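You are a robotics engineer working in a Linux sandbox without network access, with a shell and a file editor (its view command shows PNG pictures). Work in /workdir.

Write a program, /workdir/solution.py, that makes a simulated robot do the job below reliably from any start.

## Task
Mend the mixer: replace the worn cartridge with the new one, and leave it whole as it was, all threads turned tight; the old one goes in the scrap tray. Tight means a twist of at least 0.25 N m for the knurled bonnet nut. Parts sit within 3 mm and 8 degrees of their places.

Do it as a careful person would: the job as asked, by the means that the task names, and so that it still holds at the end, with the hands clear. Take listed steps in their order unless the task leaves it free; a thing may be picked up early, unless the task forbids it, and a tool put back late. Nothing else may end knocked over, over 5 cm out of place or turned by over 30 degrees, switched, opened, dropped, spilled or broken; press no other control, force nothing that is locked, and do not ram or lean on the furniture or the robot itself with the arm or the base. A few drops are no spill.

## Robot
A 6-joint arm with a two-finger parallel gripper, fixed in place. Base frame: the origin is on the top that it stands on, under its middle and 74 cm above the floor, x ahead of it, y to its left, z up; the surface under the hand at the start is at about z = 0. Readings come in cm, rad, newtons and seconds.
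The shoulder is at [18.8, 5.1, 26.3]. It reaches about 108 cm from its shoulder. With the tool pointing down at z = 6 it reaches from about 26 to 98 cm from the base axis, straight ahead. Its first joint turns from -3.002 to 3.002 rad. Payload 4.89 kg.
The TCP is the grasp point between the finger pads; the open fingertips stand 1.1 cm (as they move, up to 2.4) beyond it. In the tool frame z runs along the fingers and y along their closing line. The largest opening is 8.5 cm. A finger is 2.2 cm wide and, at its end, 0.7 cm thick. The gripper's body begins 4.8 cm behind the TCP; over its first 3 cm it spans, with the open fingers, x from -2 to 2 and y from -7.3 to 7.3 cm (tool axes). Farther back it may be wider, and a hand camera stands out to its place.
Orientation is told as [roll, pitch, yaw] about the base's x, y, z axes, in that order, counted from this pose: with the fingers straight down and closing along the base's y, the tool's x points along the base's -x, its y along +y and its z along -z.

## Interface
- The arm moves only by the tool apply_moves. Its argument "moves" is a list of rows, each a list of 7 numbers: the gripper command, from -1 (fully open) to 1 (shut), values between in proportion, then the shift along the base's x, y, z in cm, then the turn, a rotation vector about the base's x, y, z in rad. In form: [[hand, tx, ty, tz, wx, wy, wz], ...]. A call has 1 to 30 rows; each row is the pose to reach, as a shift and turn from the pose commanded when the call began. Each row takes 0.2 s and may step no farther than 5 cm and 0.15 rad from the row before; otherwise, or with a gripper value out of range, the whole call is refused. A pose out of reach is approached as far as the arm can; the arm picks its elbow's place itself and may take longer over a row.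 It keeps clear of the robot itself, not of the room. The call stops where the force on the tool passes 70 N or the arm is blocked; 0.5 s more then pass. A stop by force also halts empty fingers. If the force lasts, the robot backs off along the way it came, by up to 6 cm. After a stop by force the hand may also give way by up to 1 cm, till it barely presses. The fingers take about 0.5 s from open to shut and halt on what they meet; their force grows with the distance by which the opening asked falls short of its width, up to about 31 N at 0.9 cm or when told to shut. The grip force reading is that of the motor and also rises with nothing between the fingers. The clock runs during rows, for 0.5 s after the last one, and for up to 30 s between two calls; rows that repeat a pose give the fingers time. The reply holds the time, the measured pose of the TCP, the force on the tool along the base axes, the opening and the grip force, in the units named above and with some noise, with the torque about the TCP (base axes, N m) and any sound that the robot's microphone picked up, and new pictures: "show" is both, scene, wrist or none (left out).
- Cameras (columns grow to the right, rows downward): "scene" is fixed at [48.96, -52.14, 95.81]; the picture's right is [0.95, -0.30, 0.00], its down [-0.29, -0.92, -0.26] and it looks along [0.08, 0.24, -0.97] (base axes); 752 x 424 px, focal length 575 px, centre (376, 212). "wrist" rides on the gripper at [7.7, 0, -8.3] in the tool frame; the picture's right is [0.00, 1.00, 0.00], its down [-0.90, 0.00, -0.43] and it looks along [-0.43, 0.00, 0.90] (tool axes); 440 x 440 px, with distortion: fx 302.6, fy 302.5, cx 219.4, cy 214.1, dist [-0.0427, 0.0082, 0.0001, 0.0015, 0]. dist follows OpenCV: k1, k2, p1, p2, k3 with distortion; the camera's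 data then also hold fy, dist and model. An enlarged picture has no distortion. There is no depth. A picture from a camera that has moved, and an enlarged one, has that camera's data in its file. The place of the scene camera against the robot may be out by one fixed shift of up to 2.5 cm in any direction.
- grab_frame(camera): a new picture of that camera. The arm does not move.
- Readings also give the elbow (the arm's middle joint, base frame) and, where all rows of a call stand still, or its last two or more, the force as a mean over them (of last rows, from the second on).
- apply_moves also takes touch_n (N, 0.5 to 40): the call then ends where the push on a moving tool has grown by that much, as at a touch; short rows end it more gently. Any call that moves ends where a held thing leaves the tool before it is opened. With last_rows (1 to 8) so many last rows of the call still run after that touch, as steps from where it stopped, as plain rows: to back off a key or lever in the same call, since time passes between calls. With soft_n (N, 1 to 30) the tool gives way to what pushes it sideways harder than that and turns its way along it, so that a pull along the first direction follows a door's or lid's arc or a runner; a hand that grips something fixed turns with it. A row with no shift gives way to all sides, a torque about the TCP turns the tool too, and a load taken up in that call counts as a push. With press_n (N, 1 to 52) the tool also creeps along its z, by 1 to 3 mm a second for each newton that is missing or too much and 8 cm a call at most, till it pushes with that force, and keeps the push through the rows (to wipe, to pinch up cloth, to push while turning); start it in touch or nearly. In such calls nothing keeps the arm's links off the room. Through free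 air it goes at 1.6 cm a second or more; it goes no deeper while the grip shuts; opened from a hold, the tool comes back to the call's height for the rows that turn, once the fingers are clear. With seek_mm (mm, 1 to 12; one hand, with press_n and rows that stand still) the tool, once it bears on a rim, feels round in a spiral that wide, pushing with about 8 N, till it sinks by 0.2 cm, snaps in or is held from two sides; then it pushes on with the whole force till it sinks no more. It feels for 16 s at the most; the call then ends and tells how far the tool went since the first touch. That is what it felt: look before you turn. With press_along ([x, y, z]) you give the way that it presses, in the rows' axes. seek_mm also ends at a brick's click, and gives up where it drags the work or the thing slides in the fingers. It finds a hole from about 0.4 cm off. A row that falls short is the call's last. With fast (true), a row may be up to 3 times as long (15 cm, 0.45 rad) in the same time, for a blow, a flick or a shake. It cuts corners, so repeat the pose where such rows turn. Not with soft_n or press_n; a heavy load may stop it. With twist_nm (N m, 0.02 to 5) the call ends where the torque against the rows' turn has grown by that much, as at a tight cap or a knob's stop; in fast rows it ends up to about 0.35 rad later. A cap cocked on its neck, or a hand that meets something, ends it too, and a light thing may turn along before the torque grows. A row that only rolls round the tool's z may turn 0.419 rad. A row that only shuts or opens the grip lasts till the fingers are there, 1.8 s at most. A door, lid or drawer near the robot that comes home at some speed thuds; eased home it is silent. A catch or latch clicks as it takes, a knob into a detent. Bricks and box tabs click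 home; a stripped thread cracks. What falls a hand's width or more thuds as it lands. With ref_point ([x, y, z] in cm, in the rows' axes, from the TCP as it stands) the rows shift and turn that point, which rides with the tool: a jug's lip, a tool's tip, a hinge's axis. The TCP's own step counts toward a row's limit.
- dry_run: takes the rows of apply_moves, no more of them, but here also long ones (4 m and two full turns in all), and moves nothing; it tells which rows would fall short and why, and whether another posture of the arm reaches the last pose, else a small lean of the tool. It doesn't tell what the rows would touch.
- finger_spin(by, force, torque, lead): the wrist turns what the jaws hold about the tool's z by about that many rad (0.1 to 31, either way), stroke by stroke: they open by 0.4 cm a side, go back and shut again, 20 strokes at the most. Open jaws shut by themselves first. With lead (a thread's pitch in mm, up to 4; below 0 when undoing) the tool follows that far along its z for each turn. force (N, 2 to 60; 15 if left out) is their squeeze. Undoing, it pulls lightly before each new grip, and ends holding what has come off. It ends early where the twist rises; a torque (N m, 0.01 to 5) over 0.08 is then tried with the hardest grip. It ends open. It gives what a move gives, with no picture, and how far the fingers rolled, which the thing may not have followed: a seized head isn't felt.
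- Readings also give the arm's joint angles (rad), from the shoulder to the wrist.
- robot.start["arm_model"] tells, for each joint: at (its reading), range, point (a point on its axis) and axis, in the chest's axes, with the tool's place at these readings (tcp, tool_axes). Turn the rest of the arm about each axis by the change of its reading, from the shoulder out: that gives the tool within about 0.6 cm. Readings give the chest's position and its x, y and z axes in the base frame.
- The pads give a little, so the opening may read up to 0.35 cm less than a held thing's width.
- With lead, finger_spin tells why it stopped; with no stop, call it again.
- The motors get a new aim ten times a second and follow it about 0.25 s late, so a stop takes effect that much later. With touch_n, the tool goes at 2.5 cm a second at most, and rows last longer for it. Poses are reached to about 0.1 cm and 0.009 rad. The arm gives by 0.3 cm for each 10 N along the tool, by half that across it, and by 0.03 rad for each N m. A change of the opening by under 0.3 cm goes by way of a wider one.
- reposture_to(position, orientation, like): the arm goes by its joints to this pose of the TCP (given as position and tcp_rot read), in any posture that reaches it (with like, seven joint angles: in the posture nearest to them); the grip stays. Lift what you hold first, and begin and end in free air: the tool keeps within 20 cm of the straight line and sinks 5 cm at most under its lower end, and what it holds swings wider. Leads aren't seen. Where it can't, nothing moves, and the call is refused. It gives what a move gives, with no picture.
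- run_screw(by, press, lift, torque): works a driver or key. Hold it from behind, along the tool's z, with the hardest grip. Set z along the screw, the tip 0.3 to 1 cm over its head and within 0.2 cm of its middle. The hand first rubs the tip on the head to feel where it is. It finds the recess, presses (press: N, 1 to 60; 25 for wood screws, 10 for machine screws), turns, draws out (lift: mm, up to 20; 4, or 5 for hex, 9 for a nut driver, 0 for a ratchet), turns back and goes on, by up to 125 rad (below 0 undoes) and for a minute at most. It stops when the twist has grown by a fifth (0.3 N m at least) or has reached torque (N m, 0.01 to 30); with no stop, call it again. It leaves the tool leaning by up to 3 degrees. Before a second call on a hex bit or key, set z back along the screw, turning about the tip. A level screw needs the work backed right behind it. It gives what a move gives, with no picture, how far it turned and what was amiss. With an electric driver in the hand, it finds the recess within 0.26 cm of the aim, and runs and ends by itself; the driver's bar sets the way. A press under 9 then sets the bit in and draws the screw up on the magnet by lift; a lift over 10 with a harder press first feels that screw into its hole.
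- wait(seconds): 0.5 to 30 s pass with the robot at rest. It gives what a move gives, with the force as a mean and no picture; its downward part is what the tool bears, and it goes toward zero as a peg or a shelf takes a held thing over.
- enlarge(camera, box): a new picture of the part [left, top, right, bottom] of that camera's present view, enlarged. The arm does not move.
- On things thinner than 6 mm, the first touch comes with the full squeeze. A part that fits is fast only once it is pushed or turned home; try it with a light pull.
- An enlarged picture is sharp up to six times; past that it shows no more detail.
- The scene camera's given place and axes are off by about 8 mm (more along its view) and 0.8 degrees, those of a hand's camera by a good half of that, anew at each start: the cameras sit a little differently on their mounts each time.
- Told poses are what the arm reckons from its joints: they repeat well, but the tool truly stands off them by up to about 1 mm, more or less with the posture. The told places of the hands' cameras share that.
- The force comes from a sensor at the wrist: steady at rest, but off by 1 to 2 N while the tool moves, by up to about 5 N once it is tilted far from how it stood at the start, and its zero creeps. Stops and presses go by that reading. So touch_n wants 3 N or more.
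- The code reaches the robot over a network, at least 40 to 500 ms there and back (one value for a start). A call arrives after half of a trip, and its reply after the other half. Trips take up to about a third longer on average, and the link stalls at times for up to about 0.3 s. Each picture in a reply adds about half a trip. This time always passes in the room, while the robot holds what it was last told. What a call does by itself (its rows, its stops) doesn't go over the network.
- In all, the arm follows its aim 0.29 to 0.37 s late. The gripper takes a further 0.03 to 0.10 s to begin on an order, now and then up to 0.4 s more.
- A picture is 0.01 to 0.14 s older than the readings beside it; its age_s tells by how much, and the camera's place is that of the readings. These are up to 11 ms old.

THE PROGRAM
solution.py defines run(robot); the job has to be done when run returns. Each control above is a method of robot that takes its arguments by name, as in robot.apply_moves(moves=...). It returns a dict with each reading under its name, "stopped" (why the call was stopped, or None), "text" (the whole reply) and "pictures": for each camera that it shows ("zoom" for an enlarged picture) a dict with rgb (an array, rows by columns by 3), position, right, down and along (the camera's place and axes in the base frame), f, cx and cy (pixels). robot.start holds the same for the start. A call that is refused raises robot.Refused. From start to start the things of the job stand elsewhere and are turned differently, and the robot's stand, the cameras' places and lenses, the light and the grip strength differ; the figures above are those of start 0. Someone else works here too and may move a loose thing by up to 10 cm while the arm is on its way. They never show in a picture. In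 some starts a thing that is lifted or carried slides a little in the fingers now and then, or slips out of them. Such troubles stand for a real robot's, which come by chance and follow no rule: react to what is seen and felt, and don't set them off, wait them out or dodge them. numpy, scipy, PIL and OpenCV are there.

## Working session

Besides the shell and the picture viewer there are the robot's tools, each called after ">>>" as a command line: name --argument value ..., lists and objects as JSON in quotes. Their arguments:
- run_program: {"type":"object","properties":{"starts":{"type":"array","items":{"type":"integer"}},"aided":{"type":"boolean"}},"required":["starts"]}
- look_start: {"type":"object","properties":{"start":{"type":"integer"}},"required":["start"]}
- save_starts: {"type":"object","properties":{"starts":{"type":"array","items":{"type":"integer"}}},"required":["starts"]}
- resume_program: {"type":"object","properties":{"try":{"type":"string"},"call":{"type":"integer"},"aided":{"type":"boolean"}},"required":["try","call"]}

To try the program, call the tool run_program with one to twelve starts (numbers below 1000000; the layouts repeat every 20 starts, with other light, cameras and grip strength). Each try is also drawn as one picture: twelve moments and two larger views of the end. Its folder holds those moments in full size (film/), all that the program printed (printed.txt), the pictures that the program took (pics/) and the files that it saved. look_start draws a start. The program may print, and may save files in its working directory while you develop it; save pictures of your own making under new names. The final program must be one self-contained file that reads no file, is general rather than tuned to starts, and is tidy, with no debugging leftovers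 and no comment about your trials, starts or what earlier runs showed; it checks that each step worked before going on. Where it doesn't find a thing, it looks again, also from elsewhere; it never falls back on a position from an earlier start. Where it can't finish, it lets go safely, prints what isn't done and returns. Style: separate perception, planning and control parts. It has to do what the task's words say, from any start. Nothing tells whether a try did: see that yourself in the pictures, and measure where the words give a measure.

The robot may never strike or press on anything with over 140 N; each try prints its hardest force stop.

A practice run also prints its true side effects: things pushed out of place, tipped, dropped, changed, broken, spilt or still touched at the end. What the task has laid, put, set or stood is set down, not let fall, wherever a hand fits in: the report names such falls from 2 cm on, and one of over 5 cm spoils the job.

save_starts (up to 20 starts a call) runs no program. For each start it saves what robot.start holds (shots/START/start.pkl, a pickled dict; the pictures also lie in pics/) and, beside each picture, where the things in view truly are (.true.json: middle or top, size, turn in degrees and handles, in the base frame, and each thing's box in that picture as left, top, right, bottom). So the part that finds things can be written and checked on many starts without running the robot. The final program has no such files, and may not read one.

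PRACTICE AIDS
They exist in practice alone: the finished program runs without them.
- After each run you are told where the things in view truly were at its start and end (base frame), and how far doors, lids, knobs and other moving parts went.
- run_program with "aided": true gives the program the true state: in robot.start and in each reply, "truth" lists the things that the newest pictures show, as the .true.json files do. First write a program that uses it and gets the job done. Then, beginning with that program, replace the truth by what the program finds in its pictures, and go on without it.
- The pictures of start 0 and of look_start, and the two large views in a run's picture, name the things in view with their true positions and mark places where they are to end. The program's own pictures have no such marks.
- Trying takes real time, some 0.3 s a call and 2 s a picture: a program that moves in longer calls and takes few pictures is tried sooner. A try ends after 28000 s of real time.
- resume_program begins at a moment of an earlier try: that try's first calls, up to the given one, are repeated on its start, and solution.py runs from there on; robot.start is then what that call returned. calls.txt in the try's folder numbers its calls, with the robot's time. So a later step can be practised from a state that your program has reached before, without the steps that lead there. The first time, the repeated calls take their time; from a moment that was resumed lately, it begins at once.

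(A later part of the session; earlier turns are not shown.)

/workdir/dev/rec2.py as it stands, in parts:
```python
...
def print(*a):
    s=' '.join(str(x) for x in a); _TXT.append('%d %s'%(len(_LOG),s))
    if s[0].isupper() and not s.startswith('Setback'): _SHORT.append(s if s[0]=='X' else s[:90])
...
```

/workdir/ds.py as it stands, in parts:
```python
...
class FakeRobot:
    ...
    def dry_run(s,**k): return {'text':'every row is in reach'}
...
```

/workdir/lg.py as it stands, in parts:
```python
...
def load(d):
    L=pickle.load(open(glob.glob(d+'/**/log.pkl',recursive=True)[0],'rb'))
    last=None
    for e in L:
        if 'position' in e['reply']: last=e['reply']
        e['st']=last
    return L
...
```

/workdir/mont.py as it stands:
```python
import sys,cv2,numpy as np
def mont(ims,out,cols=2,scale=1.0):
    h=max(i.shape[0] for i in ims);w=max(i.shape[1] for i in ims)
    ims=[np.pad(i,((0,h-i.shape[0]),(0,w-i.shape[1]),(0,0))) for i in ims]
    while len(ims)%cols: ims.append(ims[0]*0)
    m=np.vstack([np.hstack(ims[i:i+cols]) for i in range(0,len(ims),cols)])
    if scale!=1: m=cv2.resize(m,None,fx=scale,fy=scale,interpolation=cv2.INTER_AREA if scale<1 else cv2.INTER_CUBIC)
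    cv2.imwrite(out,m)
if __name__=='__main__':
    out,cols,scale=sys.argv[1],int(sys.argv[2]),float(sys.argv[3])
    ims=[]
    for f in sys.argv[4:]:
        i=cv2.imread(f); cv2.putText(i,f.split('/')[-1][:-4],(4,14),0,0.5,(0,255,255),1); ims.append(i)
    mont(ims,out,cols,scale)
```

```bash
cd /workdir && cat dev/rec2.py dev/inj.py ds.py lg.py tr.sh tm.py ed.py; ls runs | tail -40
```

```text
import pickle as _pickle, traceback as _tb, time as _time, builtins as _bi
_LOG=[]; _TXT=[]; _SHORT=[]
def print(*a):
    s=' '.join(str(x) for x in a); _TXT.append('%d %s'%(len(_LOG),s))
    if s[0].isupper() and not s.startswith('Setback'): _SHORT.append(s if s[0]=='X' else s[:90])
def _tr(part,s):
    for t in _LOG[-1]['reply'].get('truth') or []:
        if part.name in t['name'] and 'leaflet' not in t['name'] and (part is not NUT or 'bonnet' in t['name']):
            d=np.linalg.norm(np.array(t['centre'])-s.place(part.middle))
            return '' if d<.3 and abs(t.get('tilt',0)-math.degrees(s.place.slant))<4 else 'OFF %.1f true %s tilt %s'%(d,t['centre'],t.get('tilt'))
    return '-'
def dbg(kind,part,s,views,hand=None):
    pl=s.place if hand is None else hand.inverse@s.place
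    print(kind,part.name[:5],pl.origin.round(2),'yaw %.1f sl %.1f e%.2f c%.2f'%(math.degrees(s.place.yaw),math.degrees(s.place.slant),s.edges,s.colour),'' if s.sure else 'UNSURE',_tr(part,s))
    _LOG[-1].setdefault('dbg',[]).append(dict(kind=kind,part=part.name,origin=s.place.origin,axes=s.place.axes,edges=s.edges,colour=s.colour,n=len(views)))
class _Rec:
    def __init__(s, robot):
        s._r=robot; s.start=robot.start; s.Refused=robot.Refused; s.tag=''; s.fitter=None; s._add('start',{},robot.start)
    def _add(s,name,kw,r):
        r2=dict(r); r2['pictures']={k:dict(v,rgb=cv2.imencode('.png',v['rgb'])[1]) for k,v in (r.get('pictures') or {}).items()}
        st=[f.name for f in _tb.extract_stack()[:-2] if f.filename==_Rec.__init__.__code__.co_filename]
        _LOG.append(dict(name=name,kw=kw,reply=r2,tag=s.tag,stack=st,cpu=_time.process_time()))
    def __getattr__(s,name):
        f=getattr(s._r,name)
        def g(**kw):
            r=f(**kw); s._add(name,kw,r); return r
        return g
_run=run
def run(robot):
    rec=_Rec(robot)
    try: _run(rec)
    except Exception: print('X',_tb.format_exc()[-900:])
    finally:
        if rec.fitter:
            b=rec.fitter.bench; e=rec.fitter.hand.eyes
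            _LOG[0]['state']=dict(M=b.mixer.origin,psi=b.mixer.yaw,mount=e.mount,cast=e.cast,other=b.other,known=b.known(None))
        _pickle.dump(_LOG,open('log.pkl','wb')); open('trace.txt','w').write('\n'.join(_TXT)+'\n')
        _bi.print(' '.join(_SHORT),'cpu %d'%_time.process_time())


import zlib as _zlib
_INJ=dict(rng=None,left=None,done=set(),P=0.8,parts=None,span=(1.0,9.0))
_hold0,_send0,_init0=Hand.hold,Arm._send,Arm.__init__
def _init(self,robot):
    _init0(self,robot); _INJ['rng']=np.random.default_rng(_zlib.crc32(robot.start['pictures']['wrist']['rgb'][::7,::7].tobytes()))
def _hold(self,part,held):
    _hold0(self,part,held); on=bool(self.bench.on_mixer(self.load)); key=(part.name,on and part is not NEW or part is WORN); r=_INJ['rng']; _INJ['left']=None; _INJ['hand']=self
    if key in _INJ['done'] or (not on and NEW not in self.bench.places): return
    _INJ['done'].add(key)
    if r.random()<_INJ['P'] and (_INJ['parts'] is None or part.name in _INJ['parts']):
        _INJ['left']=r.uniform(*_INJ['span']) if _INJ['span'] else (r.uniform(0.5,9) if on and r.random()<.5 else r.uniform(2,36))
def _send(self,poses,**o):
    if _INJ['left'] is None or _INJ['hand'].part is None: return _send0(self,poses,**o)
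    p=self.pose.point
    for k,q in enumerate(poses):
        _INJ['left']-=np.linalg.norm(q.point-p); p=q.point
        if _INJ['left']<0: break
    else: return _send0(self,poses,**o)
    _INJ['left']=None; g=self.grip; n=[0]; wide=float(np.clip(1-2*(self.width+1.0)/FULL_OPENING,-1,1))
    def row(a,b,share=1.0):
        r=Arm._row(self,a,b,share); n[0]+=1
        if n[0]>k-1: r[0]=wide
        return r
    self._row=row; _send0(self,poses[:k+2]); del self._row
    _send0(self,[self.pose]); self.stopped='the held thing left the tool'
    print('inj',_INJ['hand'].part.name,self.hand.origin.round(1),round(apart(self.hand.origin,_INJ['hand'].bench.mixer.origin),1))
Hand.hold,Arm._send,Arm.__init__=_hold,_send,_init
# dataset helpers on the aided recordings
import glob,pickle,os,time
from lg import *
G={}
def src(*names):
    exec(compile(''.join(open(f).read() for f in sorted(glob.glob('src/[%s]_*.py'%names[0]))),'src','exec'),G)
    return G
def runs():
    out=[]
    for d in sorted(glob.glob('runs/01[01]*')):
        L=load(d); c='v/cal_%s.pkl'%os.path.basename(d)
        if not os.path.exists(c):
            V=G['View']; s=V(pic([e for e in L if e['tag']=='survey'][0]))
            sc,m,y=G['find_plate'](s,G['Grid'](s.camera.origin,40,.4),np.radians(np.arange(0,180,6)))
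            cast=np.median([V(pic(e)).cast for e in L if e['tag']=='survey'],0)
            r=G['calibrate']([V(pic(e)) for e in L if e['tag']=='cal'],m,y)
            pickle.dump((r[0].origin,r[0].yaw,r[1],cast),open(c,'wb'))
        out.append((d[-2:],L,*pickle.load(open(c,'rb'))))
    return out
def hand(e): return G['Place'](*tool(e))
def view(e,mount,cast=None): return G['View'](pic(e),cast).remount(mount).hide_fingers(hand(e),e['st']['width'])
def draw(v,part=None,place=None,label='',S=1,edges=False):
    im=np.clip((v.rgb[:,:,::-1]/255)**.7*255,0,255).astype(np.uint8).copy(); im[v.clear==0]=im[v.clear==0]//2+np.uint8([40,0,40])
    im=cv2.resize(im,None,fx=S,fy=S,interpolation=cv2.INTER_CUBIC)
    if edges:
        for p in v.edges.pixels:
            q=np.clip(((p+.5)*S).astype(int),0,len(im)-1); im[q[1],q[0]]=(255,255,0)
    if part is not None:
        _,px,n=G['outline'](part,place,v); ok=v.edges.nearest(px,n,max(1.3,.05*v.scale(place.origin)))[1]
        for p,o in zip(px,ok): cv2.circle(im,tuple(int(x) for x in ((p+.5)*S-.5)*16),16,(0,255,0) if o else (0,0,255),-1,cv2.LINE_AA,4)
    cv2.putText(im,label,(4,14),0,.5,(0,255,255),1); return im
_C={}
def run(n):
    if n not in _C: _C[n]=load(glob.glob('runs/*'+n)[-1])
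    return _C[n]
def case(n,i,k=-1):
    """views and the logged sighting of trace line i"""
    L=run(n); S=L[0]['state']; d=L[i-1]['dbg'][k]
    es=[e for e in L[:i] if e['name']=='enlarge'][-d['n']:]
    part=next(G[p] for p in ('LEVER','DOME','NUT','WORN','NEW') if G[p].name==d['part'])
    return part,G['Place'](d['origin'],d['axes']),[view(e,S['mount'],S['cast']) for e in es]
class FakeRobot:
    Refused=ValueError
    def __init__(s,L,i):
        s.start=dict(L[0]['reply']); s.start.update({k:v for k,v in L[i]['st'].items() if k!='pictures'})
    def dry_run(s,**k): return {'text':'every row is in reach'}
def world(n,i):
    L=run(n); S=L[0]['state']; arm=G['Arm'](FakeRobot(L,i)); b=G['Bench'](G['Place'].upright(S['M'],S['psi'])); b.other=S['other'].copy()
    return arm,b
import pickle,glob,cv2,numpy as np,math
from scipy.spatial.transform import Rotation as Rot
from mont import mont
R0=np.diag([-1.,1,-1])
def load(d):
    L=pickle.load(open(glob.glob(d+'/**/log.pkl',recursive=True)[0],'rb'))
    last=None
    for e in L:
        if 'position' in e['reply']: last=e['reply']
        e['st']=last
    return L
def pic(e,k=None):
    ps=e['reply']['pictures']; p=dict(ps[k] if k else list(ps.values())[-1]); p['rgb']=cv2.imdecode(p['rgb'],1); return p
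def bgr(e,label=None,k=None):
    im=pic(e,k)['rgb'][:,:,::-1].copy(); cv2.putText(im,label or e['tag'],(4,14),0,.5,(0,255,255),1); return im
def truth(e,name):
    for x in e['reply'].get('truth') or []:
        if name in x['name'] and 'leaflet' not in x['name'] : return x
def tool(e): return np.array(e['st']['position']),Rot.from_euler('xyz',e['st']['tcp_rot']).as_matrix()@R0
def inhand(L):
    for i,e in enumerate(L):
        if e['tag'].startswith('hand'):
            t=truth(e,e['tag'].split()[1]); p,R=tool(e)
            if t: print(i,e['tag'],np.round(R.T@(np.array(t['centre'])-p),2),'yaw',round((t['yaw']-90-math.degrees(e['st']['tcp_rot'][2])+45)%90-45),'tilt',t['tilt'],'w',e['st']['width'])
def show(L,a,b):
    for i in range(a,min(b,len(L))):
        e=L[i]; r=e['reply']
        if 'position' in r: print(i,'/'.join(e['stack'][-4:-1]),'t',r['time'],'p',*r['position'],'r',*r['tcp_rot'],'F',*r.get('mean force',r['force']),'M',*r['moment'],'w',r['width'],(r['stopped'] or '')[10:50],r.get('heard') or '')
        else: print(i,e['name'],e['tag'],'/'.join(e['stack'][-3:]))
def classes(v):
    o=np.zeros(v.rgb.shape,np.float32)
    for n,c in (('bench',(0,110,0)),('red',(0,0,255)),('orange',(0,128,255)),('blue',(255,0,0)),('brass',(0,255,255))): o+=v.colour(n)[...,None]*c
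    return np.clip(o,0,255).astype(np.uint8)
def calib(L,G):
    s=G['View'](pic([e for e in L if e['tag']=='survey'][0]))
    sc,m,y=G['find_plate'](s,G['Grid'](s.centre,40,.4),np.radians(np.arange(0,180,6)))
    vs=[G['View'](pic(e)) for e in L if e['tag']=='cal']
    cast=np.median([G['View'](pic(e)).cast for e in L if e['tag']=='survey'],0)
    return (*G['calibrate'](vs,m,y),cast,vs)
#!/bin/bash
for d in "$@"; do echo == $d; grep -vE ' (pull|twist|dry|spot [a-z ]*\[.* e0)' $d/trace.txt | grep -vE '^[0-9]+ (held|mixer|rest) .* c[01]\.[0-9]+ +-?$' | grep -vE ' in [a-z ]+ -?0\.[012]|mixer \[|rest .*UNSURE OFF ([4-9]|[0-9][0-9])\.' | sed 's/  */ /g; s/Setback with the //; s/out of the fingers//' | cut -c1-130 ; done
from ds import *
import sys
from multiprocessing import Pool
from ds import _C
src('a-e'); G['print']=lambda *a:None
def job(n):
    L=run(n); S=L[0]['state']; out=[]
    for i,e in enumerate(L):
        for d in e.get('dbg',[]):
            if d['kind']!='mixer': continue
            if d['edges']>.66: out.append((d['part'][:5],d['edges'],d['colour'])); continue
            p,pl,vs=case(n,i+1); t0=time.time()
            s=G['find_on_mixer'](p,vs,G['Place'].upright(S['M'],S['psi'])); t=truth(e,'bonnet' if p.name=='nut' else p.name) or dict(centre=[0,0,0],tilt=-1)
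            print(n[-2:],i+1,p.name,'was %.2f'%d['edges'],'e%.2f c%.2f'%(s.edges,s.colour),s.sure,'off %.2f'%np.linalg.norm(s.place(p.middle)-t['centre']),round(math.degrees(s.place.slant)),t['tilt'],'%.0fs'%(time.time()-t0),flush=True)
    _C.clear(); return out
with Pool(2) as P: R=sum(P.map(job,[os.path.basename(d) for d in sorted(glob.glob('runs/'+sys.argv[1]))]),[])
for p in sorted({r[0] for r in R}): print(p,np.percentile([r[1:] for r in R if r[0]==p],[0,50],axis=0).round(2).ravel())
def sub(f,a,b):
    f='/workdir/src/'+f if '/' not in f else f
    s=open(f).read(); assert s.count(a)==1,(f,a,s.count(a)); open(f,'w').write(s.replace(a,b))
011_start23
011_start24
011_start25
011_start27
011_start28
011_start29
011_start30
011_start34
011_start37
011_start38
012_start24
013_start40
013_start41
013_start42
013_start43
013_start45
013_start46
013_start47
013_start48
013_start49
013_start50
014_start51
014_start52
014_start53
014_start54
014_start55
014_start56
014_start57
014_start58
014_start59
015_start41
015_start50
015_start51
015_start60
015_start62
015_start63
015_start64
015_start65
015_start66
015_start67
```

```bash
cd /workdir && ./tr.sh runs/015_start63 runs/015_start60 runs/015_start64 | head -120; grep dry runs/015_start63/trace.txt | cut -c1-330 | awk 'NR%6==1'
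```

```text
== runs/015_start63
58 inj dome [ 26.8 -36. 18.7] 0.0
59 dome: it slipped .
125 inj nut [ 26.8 -36. 18.7] 0.0
126 nut: it slipped .
133 mixer nut [ 26.83 -35.88 10.11] yaw -124.9 sl 0.1 e0.50 c0.69 UNSURE OFF 0.1 true [26.8, -35.9, 10.9] tilt 12
245 inj worn cartridge [ 26.8 -36. 20.7] 0.0
246 worn cartridge: it slipped .
260 held worn [-0.04 -0.03 6.11] yaw -125.1 sl 0.6 e0.60 c0.98 OFF 0.5 true [38.4, -39.4, 19.7] tilt 4
263 held worn [-0.04 0.01 6.1 ] yaw -125.3 sl 0.7 e0.57 c0.98 OFF 0.5 true [38.4, -39.3, 19.8] tilt 4
300 inj new cartridge [ 10. -31.1 14.5] 17.5
301 new cartridge: it slipped .
322 new cartridge: it slipped .
329 rest new c [ 6.64 -37.35 1.9 ] yaw -41.0 sl 91.9 e0.36 c0.59 UNSURE OFF 3.3 true [6.6, -37.3, 2.0] tilt 82
392 new cartridge: the arm did not arrive (stopped in row 22: the force on the tool passed its limit at 95 N (the readings are fro
400 rest new c [ 6.59 -37.34 1.87] yaw -114.8 sl 91.7 e0.37 c0.61 UNSURE OFF 3.2 true [6.6, -37.3, 2.0] tilt 82
402 new cartridge: the arm did not arrive (fell short).
410 rest new c [ 6.53 -37.38 2.01] yaw -34.5 sl 92.6 e0.37 c0.55 UNSURE OFF 3.2 true [6.6, -37.3, 2.0] tilt 82
431 new cartridge: the arm did not arrive (fell short).
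440 new cartridge: the arm did not arrive (fell short).
440 Stopped, since too many setbacks with the new cartridge. Not done: fit the new cartridge; tighten the bonnet nut; fit the dome
== runs/015_start60
38 inj lever [ 55. -31.2 18.8] 0.0
39 lever: it slipped .
45 mixer lever [ 55.51 -31.6 13.3 ] yaw -81.3 sl 75.3 e0.52 c0.97 UNSURE 
129 righting 74 [ 55.8 -33. 14.2] [-74. 50. -20.]
175 inj dome [ 52. -36.2 18.7] 5.8
176 dome: it slipped .
237 inj nut [ 55. -31.2 18.6] 0.0
238 nut: it slipped .
275 inj worn cartridge [ 55. -31.2 18.8] 0.1
276 worn cartridge: it slipped .
281 mixer worn [ 55.18 -31.34 7.12] yaw -83.9 sl 7.2 e0.34 c0.93 UNSURE OFF 2.3 true [55.4, -29.6, 11.7] tilt 68
354 mixer worn [ 55.1 -31.28 7.04] yaw -79.5 sl 0.1 e0.28 c0.95 UNSURE OFF 2.3 true [55.4, -29.6, 11.7] tilt 68
354 Stopped, since the worn cartridge is nowhere to be seen. Not done: put the worn cartridge in the scrap tray; fit the new cartr
== runs/015_start64
35 inj lever [ 44.4 -27.7 18.9] 0.0
36 lever: it slipped .
42 mixer lever [ 45.53 -28.35 11.66] yaw 168.2 sl 59.8 e0.28 c0.94 UNSURE OFF 21.9 true [26.8, -15.4, 1.5] tilt 90
68 righting 90 [ 30.1 -15.7 3.3] [-103. 20. 20.]
74 lever: the fingers met something on their way down.
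83 righting 90 [ 30.1 -15.7 3.3] [ 79. -20. 70.]
87 lever: the fingers met something on their way down.
97 righting 91 [ 30.1 -15.8 3.3] [ 81. -20. 70.]
101 lever: the fingers met something on their way down.
111 righting 90 [ 30. -15.8 3.3] [ 82. -20. 70.]
121 Stopped, since there is no free spot for the lever. Not done: take off the lever; take off the dome; undo the bonnet nut; put 
125 spot refused [ 31.8 -32.7 3.3]
192 dry [ 10.3 -31.5  18.5] 0.97 0.0 would fall short: row 1, 2 (row 1: the arm would meet the robot's body; short by 34.3 cm and 0.0 rad; another posture of the arm reaches the last pose)
198 dry [ 10.3 -31.5  18.5] -2.95 0.0 would fall short: row 1, 2 (row 1: the arm would meet the robot's body; short by 31.8 cm and 2.967 rad; another posture of the arm reaches the last pose)
341 dry [  6.5 -37.3  18.5] 0.97 0.0 would fall short: row 1, 2 (row 1: the arm would meet the robot's body; short by 3.1 cm and 0.524 rad; no clear posture reaches the last pose from here; it does with the tool turned by [-0.209, 0.14, 0.0] rad about the base axes)
383 dry [  6.6 -37.2  18.5] -0.6 0.0 would fall short: row 1, 2 (row 1: the arm would meet the robot's body; short by 5.1 cm and 0.209 rad; no clear posture reaches the last pose from here; it does with the tool turned by [-0.209, 0.14, 0.0] rad about the base axes)
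389 dry [  6.6 -37.2  18.5] -2.95 0.0 would fall short: row 1, 2 (row 1: the arm would meet the robot's body; short by 4.1 cm and 0.611 rad; no clear posture reaches the last pose from here; it does with the tool turned by [0.262, 0.052, 0.0] rad about the base axes)
424 dry [  6.5 -37.2  18.5] -2.17 0.0 would fall short: row 1, 2 (row 1: the arm would meet the robot's body; short by 3.3 cm and 0.175 rad; no clear posture reaches the last pose from here; it does with the tool turned by [0.14, 0.209, 0.0] rad about the base axes)
434 dry [ 10.  -31.3  18.5] -4.53 0.0 would fall short: row 1, 2 (row 1: the arm would meet the robot's body; short by 36.8 cm and 0.489 rad; another posture of the arm reaches the last pose)
```

```bash
cd /workdir && grep -E 'dry|spot|rest new' runs/015_start63/trace.txt | sed 's/would fall short: row 1, 2 (row 1: //; s/the arm would meet the robot.s body/BODY/; s/no clear posture reaches the last pose from here; it does with the tool turned by/TURN/; s/another posture of the arm reaches the last pose/OTHER/' | cut -c1-150; python - <<'E'
from lg import *
L=load('runs/015_start63')
print(L[0]['reply']['arm_model'])
print({k:v for k,v in L[0]['reply'].items() if k not in('pictures','arm_model','text','truth')})
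for t in L[0]['reply']['truth']: print(t['name'],t.get('centre'),t.get('size'))
E
```

```text
147 spot nut [ 23.8 -41. ] 0.18 e0.23 c0.51
147 spot nut [  5.3 -12. ] 0.12 e0.29 c0.03
147 spot nut [ 21.8 -34. ] 0.12 e0.30 c0.52
147 spot nut [31.3  4.5] 0.12 e0.83 c0.05
147 spot nut [ 29.8 -31.5] 0.11 e0.35 c0.54
147 spot nut [ 20.8 -44.5] 0.11 e0.35 c0.05
185 spot nut [ 10.3 -31.5] 0.83 e0.34 c0.01
185 spot nut [30.3  4.5] 0.61 e0.48 c0.39
185 spot nut [ 46.3 -12.5] 0.53 e0.42 c0.02
185 spot nut [30.8 -3.5] 0.52 e0.29 c0.01
185 spot nut [26.3 -3. ] 0.5 e0.41 c0.01
185 spot nut [ 48.8 -31.5] 0.49 e0.58 c0.02
192 dry [ 10.3 -31.5  18.5] 0.97 0.0 BODY; short by 34.3 cm and 0.0 rad; OTHER)
193 dry [ 10.3 -31.5  18.5] 0.19 0.0 BODY; short by 34.3 cm and 0.646 rad; OTHER)
194 dry [ 10.3 -31.5  18.5] -4.53 0.0 BODY; short by 28.0 cm and 3.648 rad; OTHER)
195 dry [ 10.3 -31.5  18.5] -0.6 0.0 BODY; short by 34.1 cm and 1.257 rad; OTHER)
196 dry [ 10.3 -31.5  18.5] -3.74 0.0 BODY; short by 25.8 cm and 2.88 rad; OTHER)
197 dry [ 10.3 -31.5  18.5] -1.38 0.0 BODY; short by 34.2 cm and 1.902 rad; OTHER)
198 dry [ 10.3 -31.5  18.5] -2.95 0.0 BODY; short by 31.8 cm and 2.967 rad; OTHER)
199 dry [ 10.3 -31.5  18.5] -2.17 0.0 BODY; short by 33.6 cm and 2.496 rad; OTHER)
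224 dry [ 10.6 -45.    2.5] -4.28 0.18 BODY; short by 8.2 cm and 2.513 rad; OTHER)
277 spot new cartridge [ 10.8 -31.5] 0.36 e0.72 c0.79
283 rest new c [ 10.03 -31.19  -0.12] yaw -116.6 sl 0.3 e0.89 c0.82  
308 rest new c [  9.99 -31.13  -0.13] yaw -117.6 sl 0.1 e0.87 c0.92  
329 rest new c [  6.64 -37.35   1.9 ] yaw -41.0 sl 91.9 e0.36 c0.59 UNSURE OFF 3.3 true [6.6, -37.3, 2.0] tilt 82
337 spot new cartridge [  7.3 -36. ] 0.62 e0.66 c0.96
338 dry [  6.5 -37.3  18.5] -3.74 0.0 BODY; short by 3.4 cm and 0.0 rad; TURN [-0.209, 0.14, 0.0] rad about the base axes)
339 dry [  6.5 -37.3  18.5] -2.95 0.0 BODY; short by 3.4 cm and 0.087 rad; TURN [0.262, 0.052, 0.0] rad about the base axes)
340 dry [  6.5 -37.3  18.5] -4.53 0.0 BODY; short by 3.2 cm and 0.087 rad; TURN [-0.209, 0.14, 0.0] rad about the base axes)
341 dry [  6.5 -37.3  18.5] 0.97 0.0 BODY; short by 3.1 cm and 0.524 rad; TURN [-0.209, 0.14, 0.0] rad about the base axes)
342 dry [  6.5 -37.3  18.5] -2.17 0.0 BODY; short by 3.4 cm and 0.192 rad; TURN [0.14, 0.209, 0.0] rad about the base axes)
343 dry [  6.5 -37.3  18.5] -1.38 0.0 BODY; short by 3.3 cm and 0.262 rad; TURN [-0.052, 0.262, 0.0] rad about the base axes)
344 dry [  6.5 -37.3  18.5] 0.19 0.0 BODY; short by 3.1 cm and 0.436 rad; TURN [-0.209, 0.14, 0.0] rad about the base axes)
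345 dry [  6.5 -37.3  18.5] -0.6 0.0 BODY; short by 3.2 cm and 0.349 rad; TURN [-0.209, 0.14, 0.0] rad about the base axes)
345 spot new cartridge [ 28.8 -13. ] 0.27 e0.17 c0.76
345 spot new cartridge [-10.2 -86. ] 0.1 e0.50 c0.75
345 spot new cartridge [ 24.3 -13.5] 0.08 e0.21 c0.69
345 spot new cartridge [ -6.7 -80.5] 0.08 e0.45 c0.67
345 spot new cartridge [-19.7  -8. ] 0.07 e0.45 c0.52
351 rest new c [ -7.26 -89.17  -0.  ] yaw 157.7 sl 0.4 e0.06 c0.68 UNSURE OFF 53.7 true [6.6, -37.3, 2.0] tilt 82
357 rest new c [-4.720e+00 -8.156e+01  1.000e-02] yaw -79.0 sl 1.2 e0.17 c0.68 UNSURE OFF 45.9 true [6.6, -37.3, 2.0] tilt 82
363 rest new c [ 24.52 -11.11   1.62] yaw 88.8 sl 87.5 e0.20 c0.50 UNSURE OFF 33.8 true [6.6, -37.3, 2.0] tilt 82
381 spot new cartridge [  7.3 -35.5] 0.57 e0.76 c0.89
382 dry [  6.6 -37.2  18.5] 0.19 0.0 BODY; short by 5.7 cm and 0.07 rad; TURN [-0.209, 0.14, 0.0] rad about the base axes)
383 dry [  6.6 -37.2  18.5] -0.6 0.0 BODY; short by 5.1 cm and 0.209 rad; TURN [-0.209, 0.14, 0.0] rad about the base axes)
384 dry [  6.6 -37.2  18.5] 0.97 0.0 BODY; short by 6.6 cm and 0.262 rad; TURN [-0.209, 0.14, 0.0] rad about the base axes)
385 dry [  6.6 -37.2  18.5] -1.38 0.0 BODY; short by 4.6 cm and 0.349 rad; TURN [-0.052, 0.262, 0.0] rad about the base axes)
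386 dry [  6.6 -37.2  18.5] -4.53 0.0 BODY; short by 3.6 cm and 0.785 rad; TURN [-0.209, 0.14, 0.0] rad about the base axes)
387 dry [  6.6 -37.2  18.5] -2.17 0.0 BODY; short by 4.3 cm and 0.471 rad; TURN [0.14, 0.209, 0.0] rad about the base axes)
388 dry [  6.6 -37.2  18.5] -3.74 0.0 BODY; short by 3.8 cm and 0.698 rad; TURN [-0.209, 0.14, 0.0] rad about the base axes)
389 dry [  6.6 -37.2  18.5] -2.95 0.0 BODY; short by 4.1 cm and 0.611 rad; TURN [0.262, 0.052, 0.0] rad about the base axes)
389 spot new cartridge [ 28.8 -12.5] 0.16 e0.20 c0.58
389 spot new cartridge [28.8 -2.5] 0.15 e0.18 c0.65
389 spot new cartridge [ -8.2 -13. ] 0.07 e0.31 c0.62
389 spot new cartridge [ 76.8 -48.5] 0.06 e0.27 c0.71
389 spot new cartridge [ 24.3 -13. ] 0.05 e0.20 c0.58
392 spot new cartridge [ 10.8 -31.5] 0.36 e0.72 c0.79
400 rest new c [  6.59 -37.34   1.87] yaw -114.8 sl 91.7 e0.37 c0.61 UNSURE OFF 3.2 true [6.6, -37.3, 2.0] tilt 82
402 spot new cartridge [ 10.8 -31.5] 0.36 e0.72 c0.79
403 dry [ 10.  -31.3  18.5] -4.82 0.0 joint 6 at its end (1 is at the shoulder); short by 13.7 cm and 5.061 rad; OTHER)
410 rest new c [  6.53 -37.38   2.01] yaw -34.5 sl 92.6 e0.37 c0.55 UNSURE OFF 3.2 true [6.6, -37.3, 2.0] tilt 82
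419 spot new cartridge [  7.3 -36. ] 0.62 e0.65 c0.93
420 dry [  6.5 -37.2  18.5] -3.74 0.0 BODY; short by 3.4 cm and 0.0 rad; TURN [-0.209, 0.14, 0.0] rad about the base axes)
421 dry [  6.5 -37.2  18.5] -2.95 0.0 BODY; short by 3.4 cm and 0.087 rad; TURN [0.262, 0.052, 0.0] rad about the base axes)
422 dry [  6.5 -37.2  18.5] -4.53 0.0 BODY; short by 3.4 cm and 0.087 rad; TURN [-0.209, 0.14, 0.0] rad about the base axes)
423 dry [  6.5 -37.2  18.5] 0.97 0.0 BODY; short by 3.1 cm and 0.524 rad; TURN [-0.209, 0.14, 0.0] rad about the base axes)
424 dry [  6.5 -37.2  18.5] -2.17 0.0 BODY; short by 3.3 cm and 0.175 rad; TURN [0.14, 0.209, 0.0] rad about the base axes)
425 dry [  6.5 -37.2  18.5] -1.38 0.0 BODY; short by 3.2 cm and 0.262 rad; TURN [-0.052, 0.262, 0.0] rad about the base axes)
426 dry [  6.5 -37.2  18.5] 0.19 0.0 BODY; short by 3.1 cm and 0.436 rad; TURN [-0.209, 0.14, 0.0] rad about the base axes)
427 dry [  6.5 -37.2  18.5] -0.6 0.0 BODY; short by 3.1 cm and 0.349 rad; TURN [-0.209, 0.14, 0.0] rad about the base axes)
427 spot new cartridge [ 28.8 -13. ] 0.27 e0.18 c0.76
427 spot new cartridge [-10.2 -86. ] 0.1 e0.53 c0.68
427 spot new cartridge [ 24.3 -13.5] 0.08 e0.21 c0.69
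427 spot new cartridge [ -6.7 -80.5] 0.08 e0.42 c0.70
427 spot new cartridge [-17.7 -10. ] 0.07 e0.47 c0.47
431 spot new cartridge [ 10.8 -31.5] 0.36 e0.72 c0.79
432 dry [ 10.  -31.3  18.5] -3.74 0.0 BODY; short by 36.9 cm and 0.0 rad; OTHER)
433 dry [ 10.  -31.3  18.5] -2.95 0.0 BODY; short by 36.9 cm and 0.489 rad; OTHER)
434 dry [ 10.  -31.3  18.5] -4.53 0.0 BODY; short by 36.8 cm and 0.489 rad; OTHER)
435 dry [ 10.  -31.3  18.5] 0.97 0.0 BODY; short by 36.9 cm and 2.967 rad; OTHER)
436 dry [ 10.  -31.3  18.5] -2.17 0.0 BODY; short by 36.9 cm and 0.995 rad; OTHER)
437 dry [ 10.  -31.3  18.5] -1.38 0.0 BODY; short by 36.8 cm and 1.484 rad; OTHER)
438 dry [ 10.  -31.3  18.5] 0.19 0.0 BODY; short by 36.8 cm and 2.461 rad; OTHER)
439 dry [ 10.  -31.3  18.5] -0.6 0.0 BODY; short by 36.9 cm and 1.972 rad; OTHER)
{'at': [-1.9518, 0.01798, 0.0, 1.87204, 1.89089, 1.57045, -1.95267], 'range': [[-2.96706, 2.96706], [-1.65806, 1.95477], [0.0, 0.0], [0.03491, 2.86234], [-1.15192, 4.76475], [-2.96706, 2.96706], [-3.05433, 3.05433]], 'point': [[6.0, 0.0, 0.0], [18.81, -5.13, 0.0], [18.81, -5.13, 0.0], [6.37, -0.97, 42.5], [-7.48, -35.52, 30.19], [4.31, -40.24, 30.19], [0.59, -49.53, 20.2]], 'axis': [[0.0, 0.0, 1.0], [0.9283, -0.3719, 0.0], [0.0, 0.0, 0.0], [0.9283, -0.3719, 0.0], [-0.9283, 0.3719, 0.0], [0.3719, 0.9283, -0.0008], [0.0001, -0.0009, -1.0]], 'slides': [False, False, False, False, False, False, False], 'tcp': [0.6, -49.54, 6.0], 'tool_axes': [[-1.0, -0.0008, -0.0001], [-0.0008, 1.0, -0.0009], [0.0001, -0.0009, -1.0]]}
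{'stopped': None, 'time': 0.0, 'position': [0.61, -49.54, 32.27], 'tcp_rot': [-0.002, 0.0, 0.0], 'force': [0.0, 0.0, 0.0], 'moment': [0.0, 0.0, 0.0], 'width': 8.52, 'finger_force': 0.1, 'joint angles': [-1.951, 0.017, 0.0, 1.873, 1.89, 1.571, -1.953], 'elbow': [6.38, -1.0, 68.79], 'chest position': [-0.0, -0.01, 26.29], 'chest axes': [[1.0, 0.0, 0.0], [0.0, 1.0, 0.0], [0.0, 0.0, 1.0]]}
new cartridge [10.0, -31.3, 3.3] [3.5, 3.8, 6.5]
chrome dome [26.8, -36.0, 10.0] [5.1, 5.1, 2.4]
mixer lever [24.9, -38.7, 12.8] [3.8, 10.3, 2.5]
scrap tray None [10.4, 8.4]
```

View /workdir/runs/015_start63/film.png

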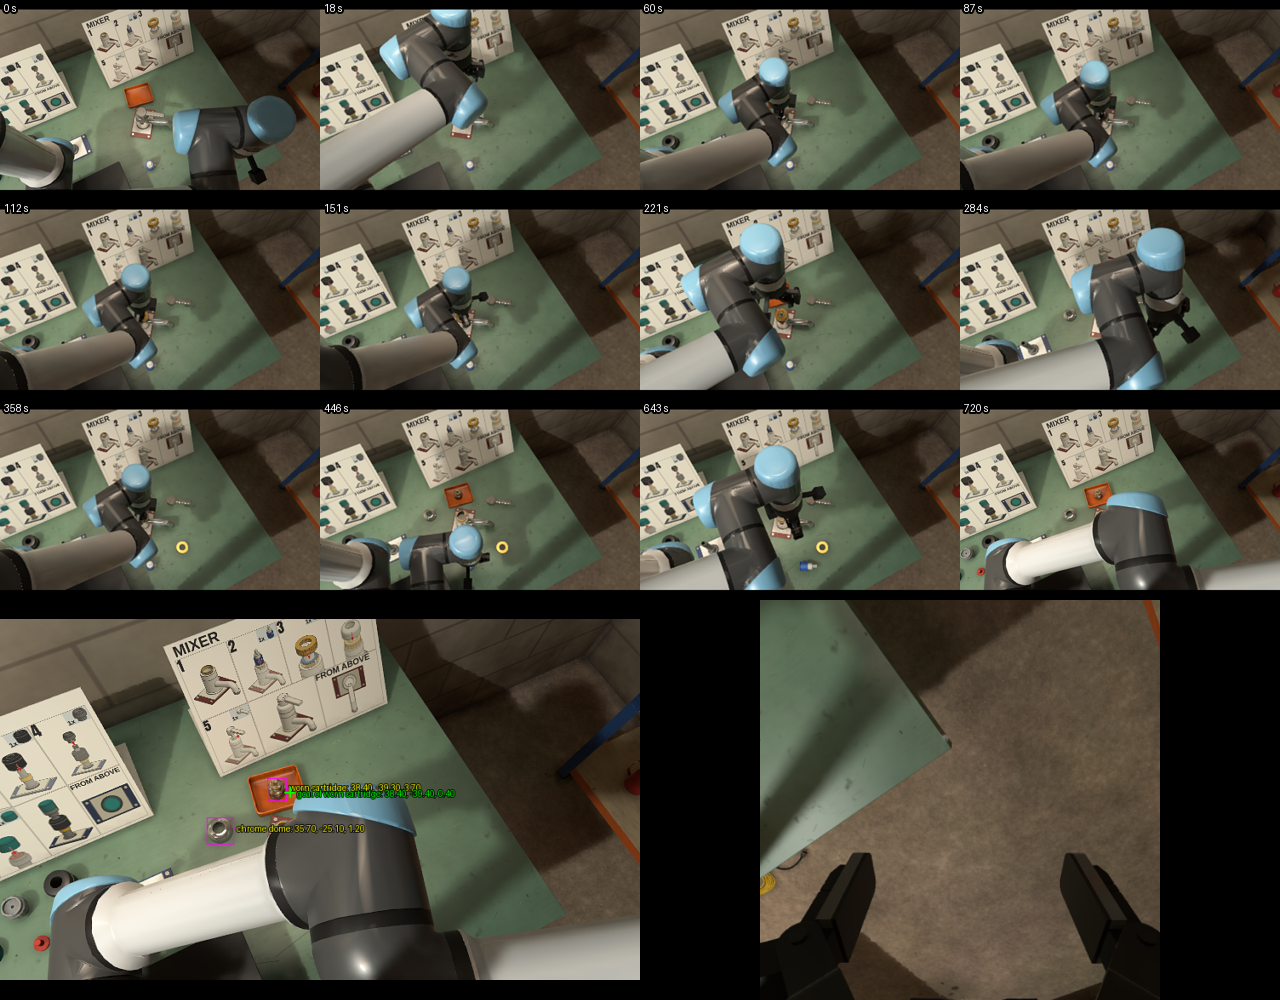

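```bash
cd /workdir && cat > solution.py <<'E'
import numpy as np
def run(robot):
    s=robot.start; p=np.array(s['position'])
    print('scene cam',np.round(s['pictures']['scene']['position']),'start',p)
    hub=np.array([45,-25,33.])
    n=int(np.linalg.norm(hub-p)/4)+1
    r=robot.apply_moves(moves=[[-1,*((hub-p)*(k+1)/n),0,0,0] for k in range(n)]); p=np.array(r['position'])
    ys=range(30,-71,-5)
    for x in range(50,-21,-5):
        line='%4d '%x
        for z in (3,18.5,33):
            for y in ys:
                t=robot.dry_run(moves=[[-1,*(np.array([x,y,z])-p),0,0,0]])['text']
                line+='.' if 'every row' in t else ('B' if 'no clear' in t else 'b') if 'body' in t else 'x'
            line+='  '
        print(line)
E
```

```text
(no output)
```

>>> run_program --starts '[63,0]' --aided true

```text
start 63: the program ran to its end; ended at 56 s after 946 calls; force stops 0; side effects: none; picture: runs/016_start63/film.png
truly, at the start (base frame, cm): new cartridge middle [10.0, -31.3, 3.3], turned -26.0 degrees; chrome dome middle [26.8, -36.0, 10.0], turned -35.0 degrees; mixer lever middle [24.9, -38.7, 12.8], turned -35.0 degrees; scrap tray top [38.4, -39.4, 0.4], turned 81.0 degrees
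truly, at the end (base frame, cm): new cartridge middle [10.0, -31.3, 3.3], turned -26.0 degrees; chrome dome middle [26.8, -36.0, 10.0], turned -35.0 degrees; mixer lever middle [24.9, -38.7, 12.8], turned -35.0 degrees; scrap tray top [38.4, -39.4, 0.4], turned 81.0 degrees; scrap tray middle [38.4, -39.4, 1.3], turned 81.0 degrees; mixer leaflet middle [57.0, -50.6, 13.3], turned -89.0 degrees; fill valve leaflet middle [54.7, 7.0, 13.3], turned -90.0 degrees; black float middle [38.3, 6.5, 2.2], turned -90.0 degrees
scene cam [ -1. -26.  99.] start [  0.61 -49.54  32.27]
  50 .....................  .....................  .....................  
  45 .....................  .....................  .....................  
  40 .....................  .....................  .....................  
  35 .....................  .....................  .....................  
  30 ...BBbbbB............  .....................  .....................  
  25 ..BbbbBBbbB..........  ....BBBB.............  .....................  
  20 bbbbBBBBBbb..........  ...BBBBBBB...........  BB...BBBB............  
  15 bBBBBBBBBBBB.........  bBBBBBBBBB...........  BB..BBBBB............  
  10 bbBBBBBBBBBB.........  BBBBBBBBBB...........  BBBbBBBBBB...........  
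   5 bbBBBBBBBBBBBBB......  BBBBBBBBBB..BBB......  BBBBBBBBBB..BBB......  
   0 bBBBBBBBBBBBBBBBB....  bBBBBBBBBBB.BBBB.B...  BBBBBBBBBBB.BBBB.....  
  -5 bBBBBBBBBBBBBBBBBB...  bbbBBBBBBBBBBBBBBBB..  bbbbBBBBBBBBBBBBBbbb.  
 -10 bbBBBBBBBBBBBBBBBBB..  bbbbBBBBBBBBBBBBBBBB.  bbbbbBBBBBBBBBBBbbbbB  
 -15 bbbBbbbbBBBBBBBBBBBb.  bbbbbbbbBBBBBBBBBBBbB  bbbbbbbbBBBBBBBBbbbBB  
 -20 bbbbBBbbBBBBBBBBBBBbb  bbbbbbbbBBBBBBBBBBBBB  bbbbbbbbBBBBBBBbbbbBB

start 0: the program ran to its end; ended at 51 s after 946 calls; force stops 0; side effects: none; picture: runs/016_start0/film.png
truly, at the start (base frame, cm): new cartridge middle [48.0, -21.9, 3.3], turned -80.0 degrees; chrome dome middle [55.0, -31.3, 10.0], turned 10.0 degrees; mixer lever middle [55.6, -34.5, 12.8], turned 10.0 degrees; scrap tray top [75.0, -40.5, 0.4], turned 24.0 degrees
truly, at the end (base frame, cm): new cartridge middle [48.0, -21.9, 3.3], turned -80.0 degrees; chrome dome middle [55.0, -31.3, 10.0], turned 10.0 degrees; mixer lever middle [55.6, -34.5, 12.8], turned 10.0 degrees; scrap tray top [75.0, -40.5, 0.4], turned 24.0 degrees; mixer leaflet middle [77.5, -11.6, 13.3], turned -46.0 degrees; yellow lock ring middle [28.1, 0.6, 0.7], turned -45.0 degrees
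scene cam [ 49. -52.  96.] start [ 32.61 -30.67  36.75]
  50 .....................  .....................  .....................  
  45 .....................  .....................  .....................  
  40 .....................  .....................  .....................  
  35 .....................  .....................  .....................  
  30 ...bBbbbB............  .....................  .....................  
  25 ..BbbbBBbbB..........  ....BBBB.............  .....................  
  20 bbbbBBBBBbb..........  ...BBBBBBB...........  BB...BBBB............  
  15 bBBBBBBBBBBB.........  bBBBBBBBBB...........  BB..BBBBB............  
  10 bBBBBBBBBBBB.........  BBBBBBBBBB...........  BBBbBBBBBB...........  
   5 bbBBBBBBBBBBBBB......  BBBBBBBBBB..BBB......  BBBBBBBBBB..BBB......  
   0 bBBBBBBBBBBBBBBBB....  bBBBBBBBBBB.BBBB.B...  BBBBBBBBBBB.BBBB.....  
  -5 bBBBBBBBBBBBBBBBBB...  bbbBBBBBBBBBBBBBBBB..  bbbbBBBBBBBBBBBBBbbb.  
 -10 bbBBBBBBBBBBBBBBBBB..  bbbbBBBBBBBBBBBBBBBB.  bbbbbBBBBBBBBBBBbbbbB  
 -15 bbbBbbbbbBBBBBBBBBBb.  bbbbbbbbBBBBBBBBBBBbB  bbbbbbbbBBBBBBBBbbbBB  
 -20 bbbbBBbbBBBBBBBBBBBbb  bbbbbbbbBBBBBBBBBBBBB  bbbbbbbbBBBBBBBBbbbBB
```

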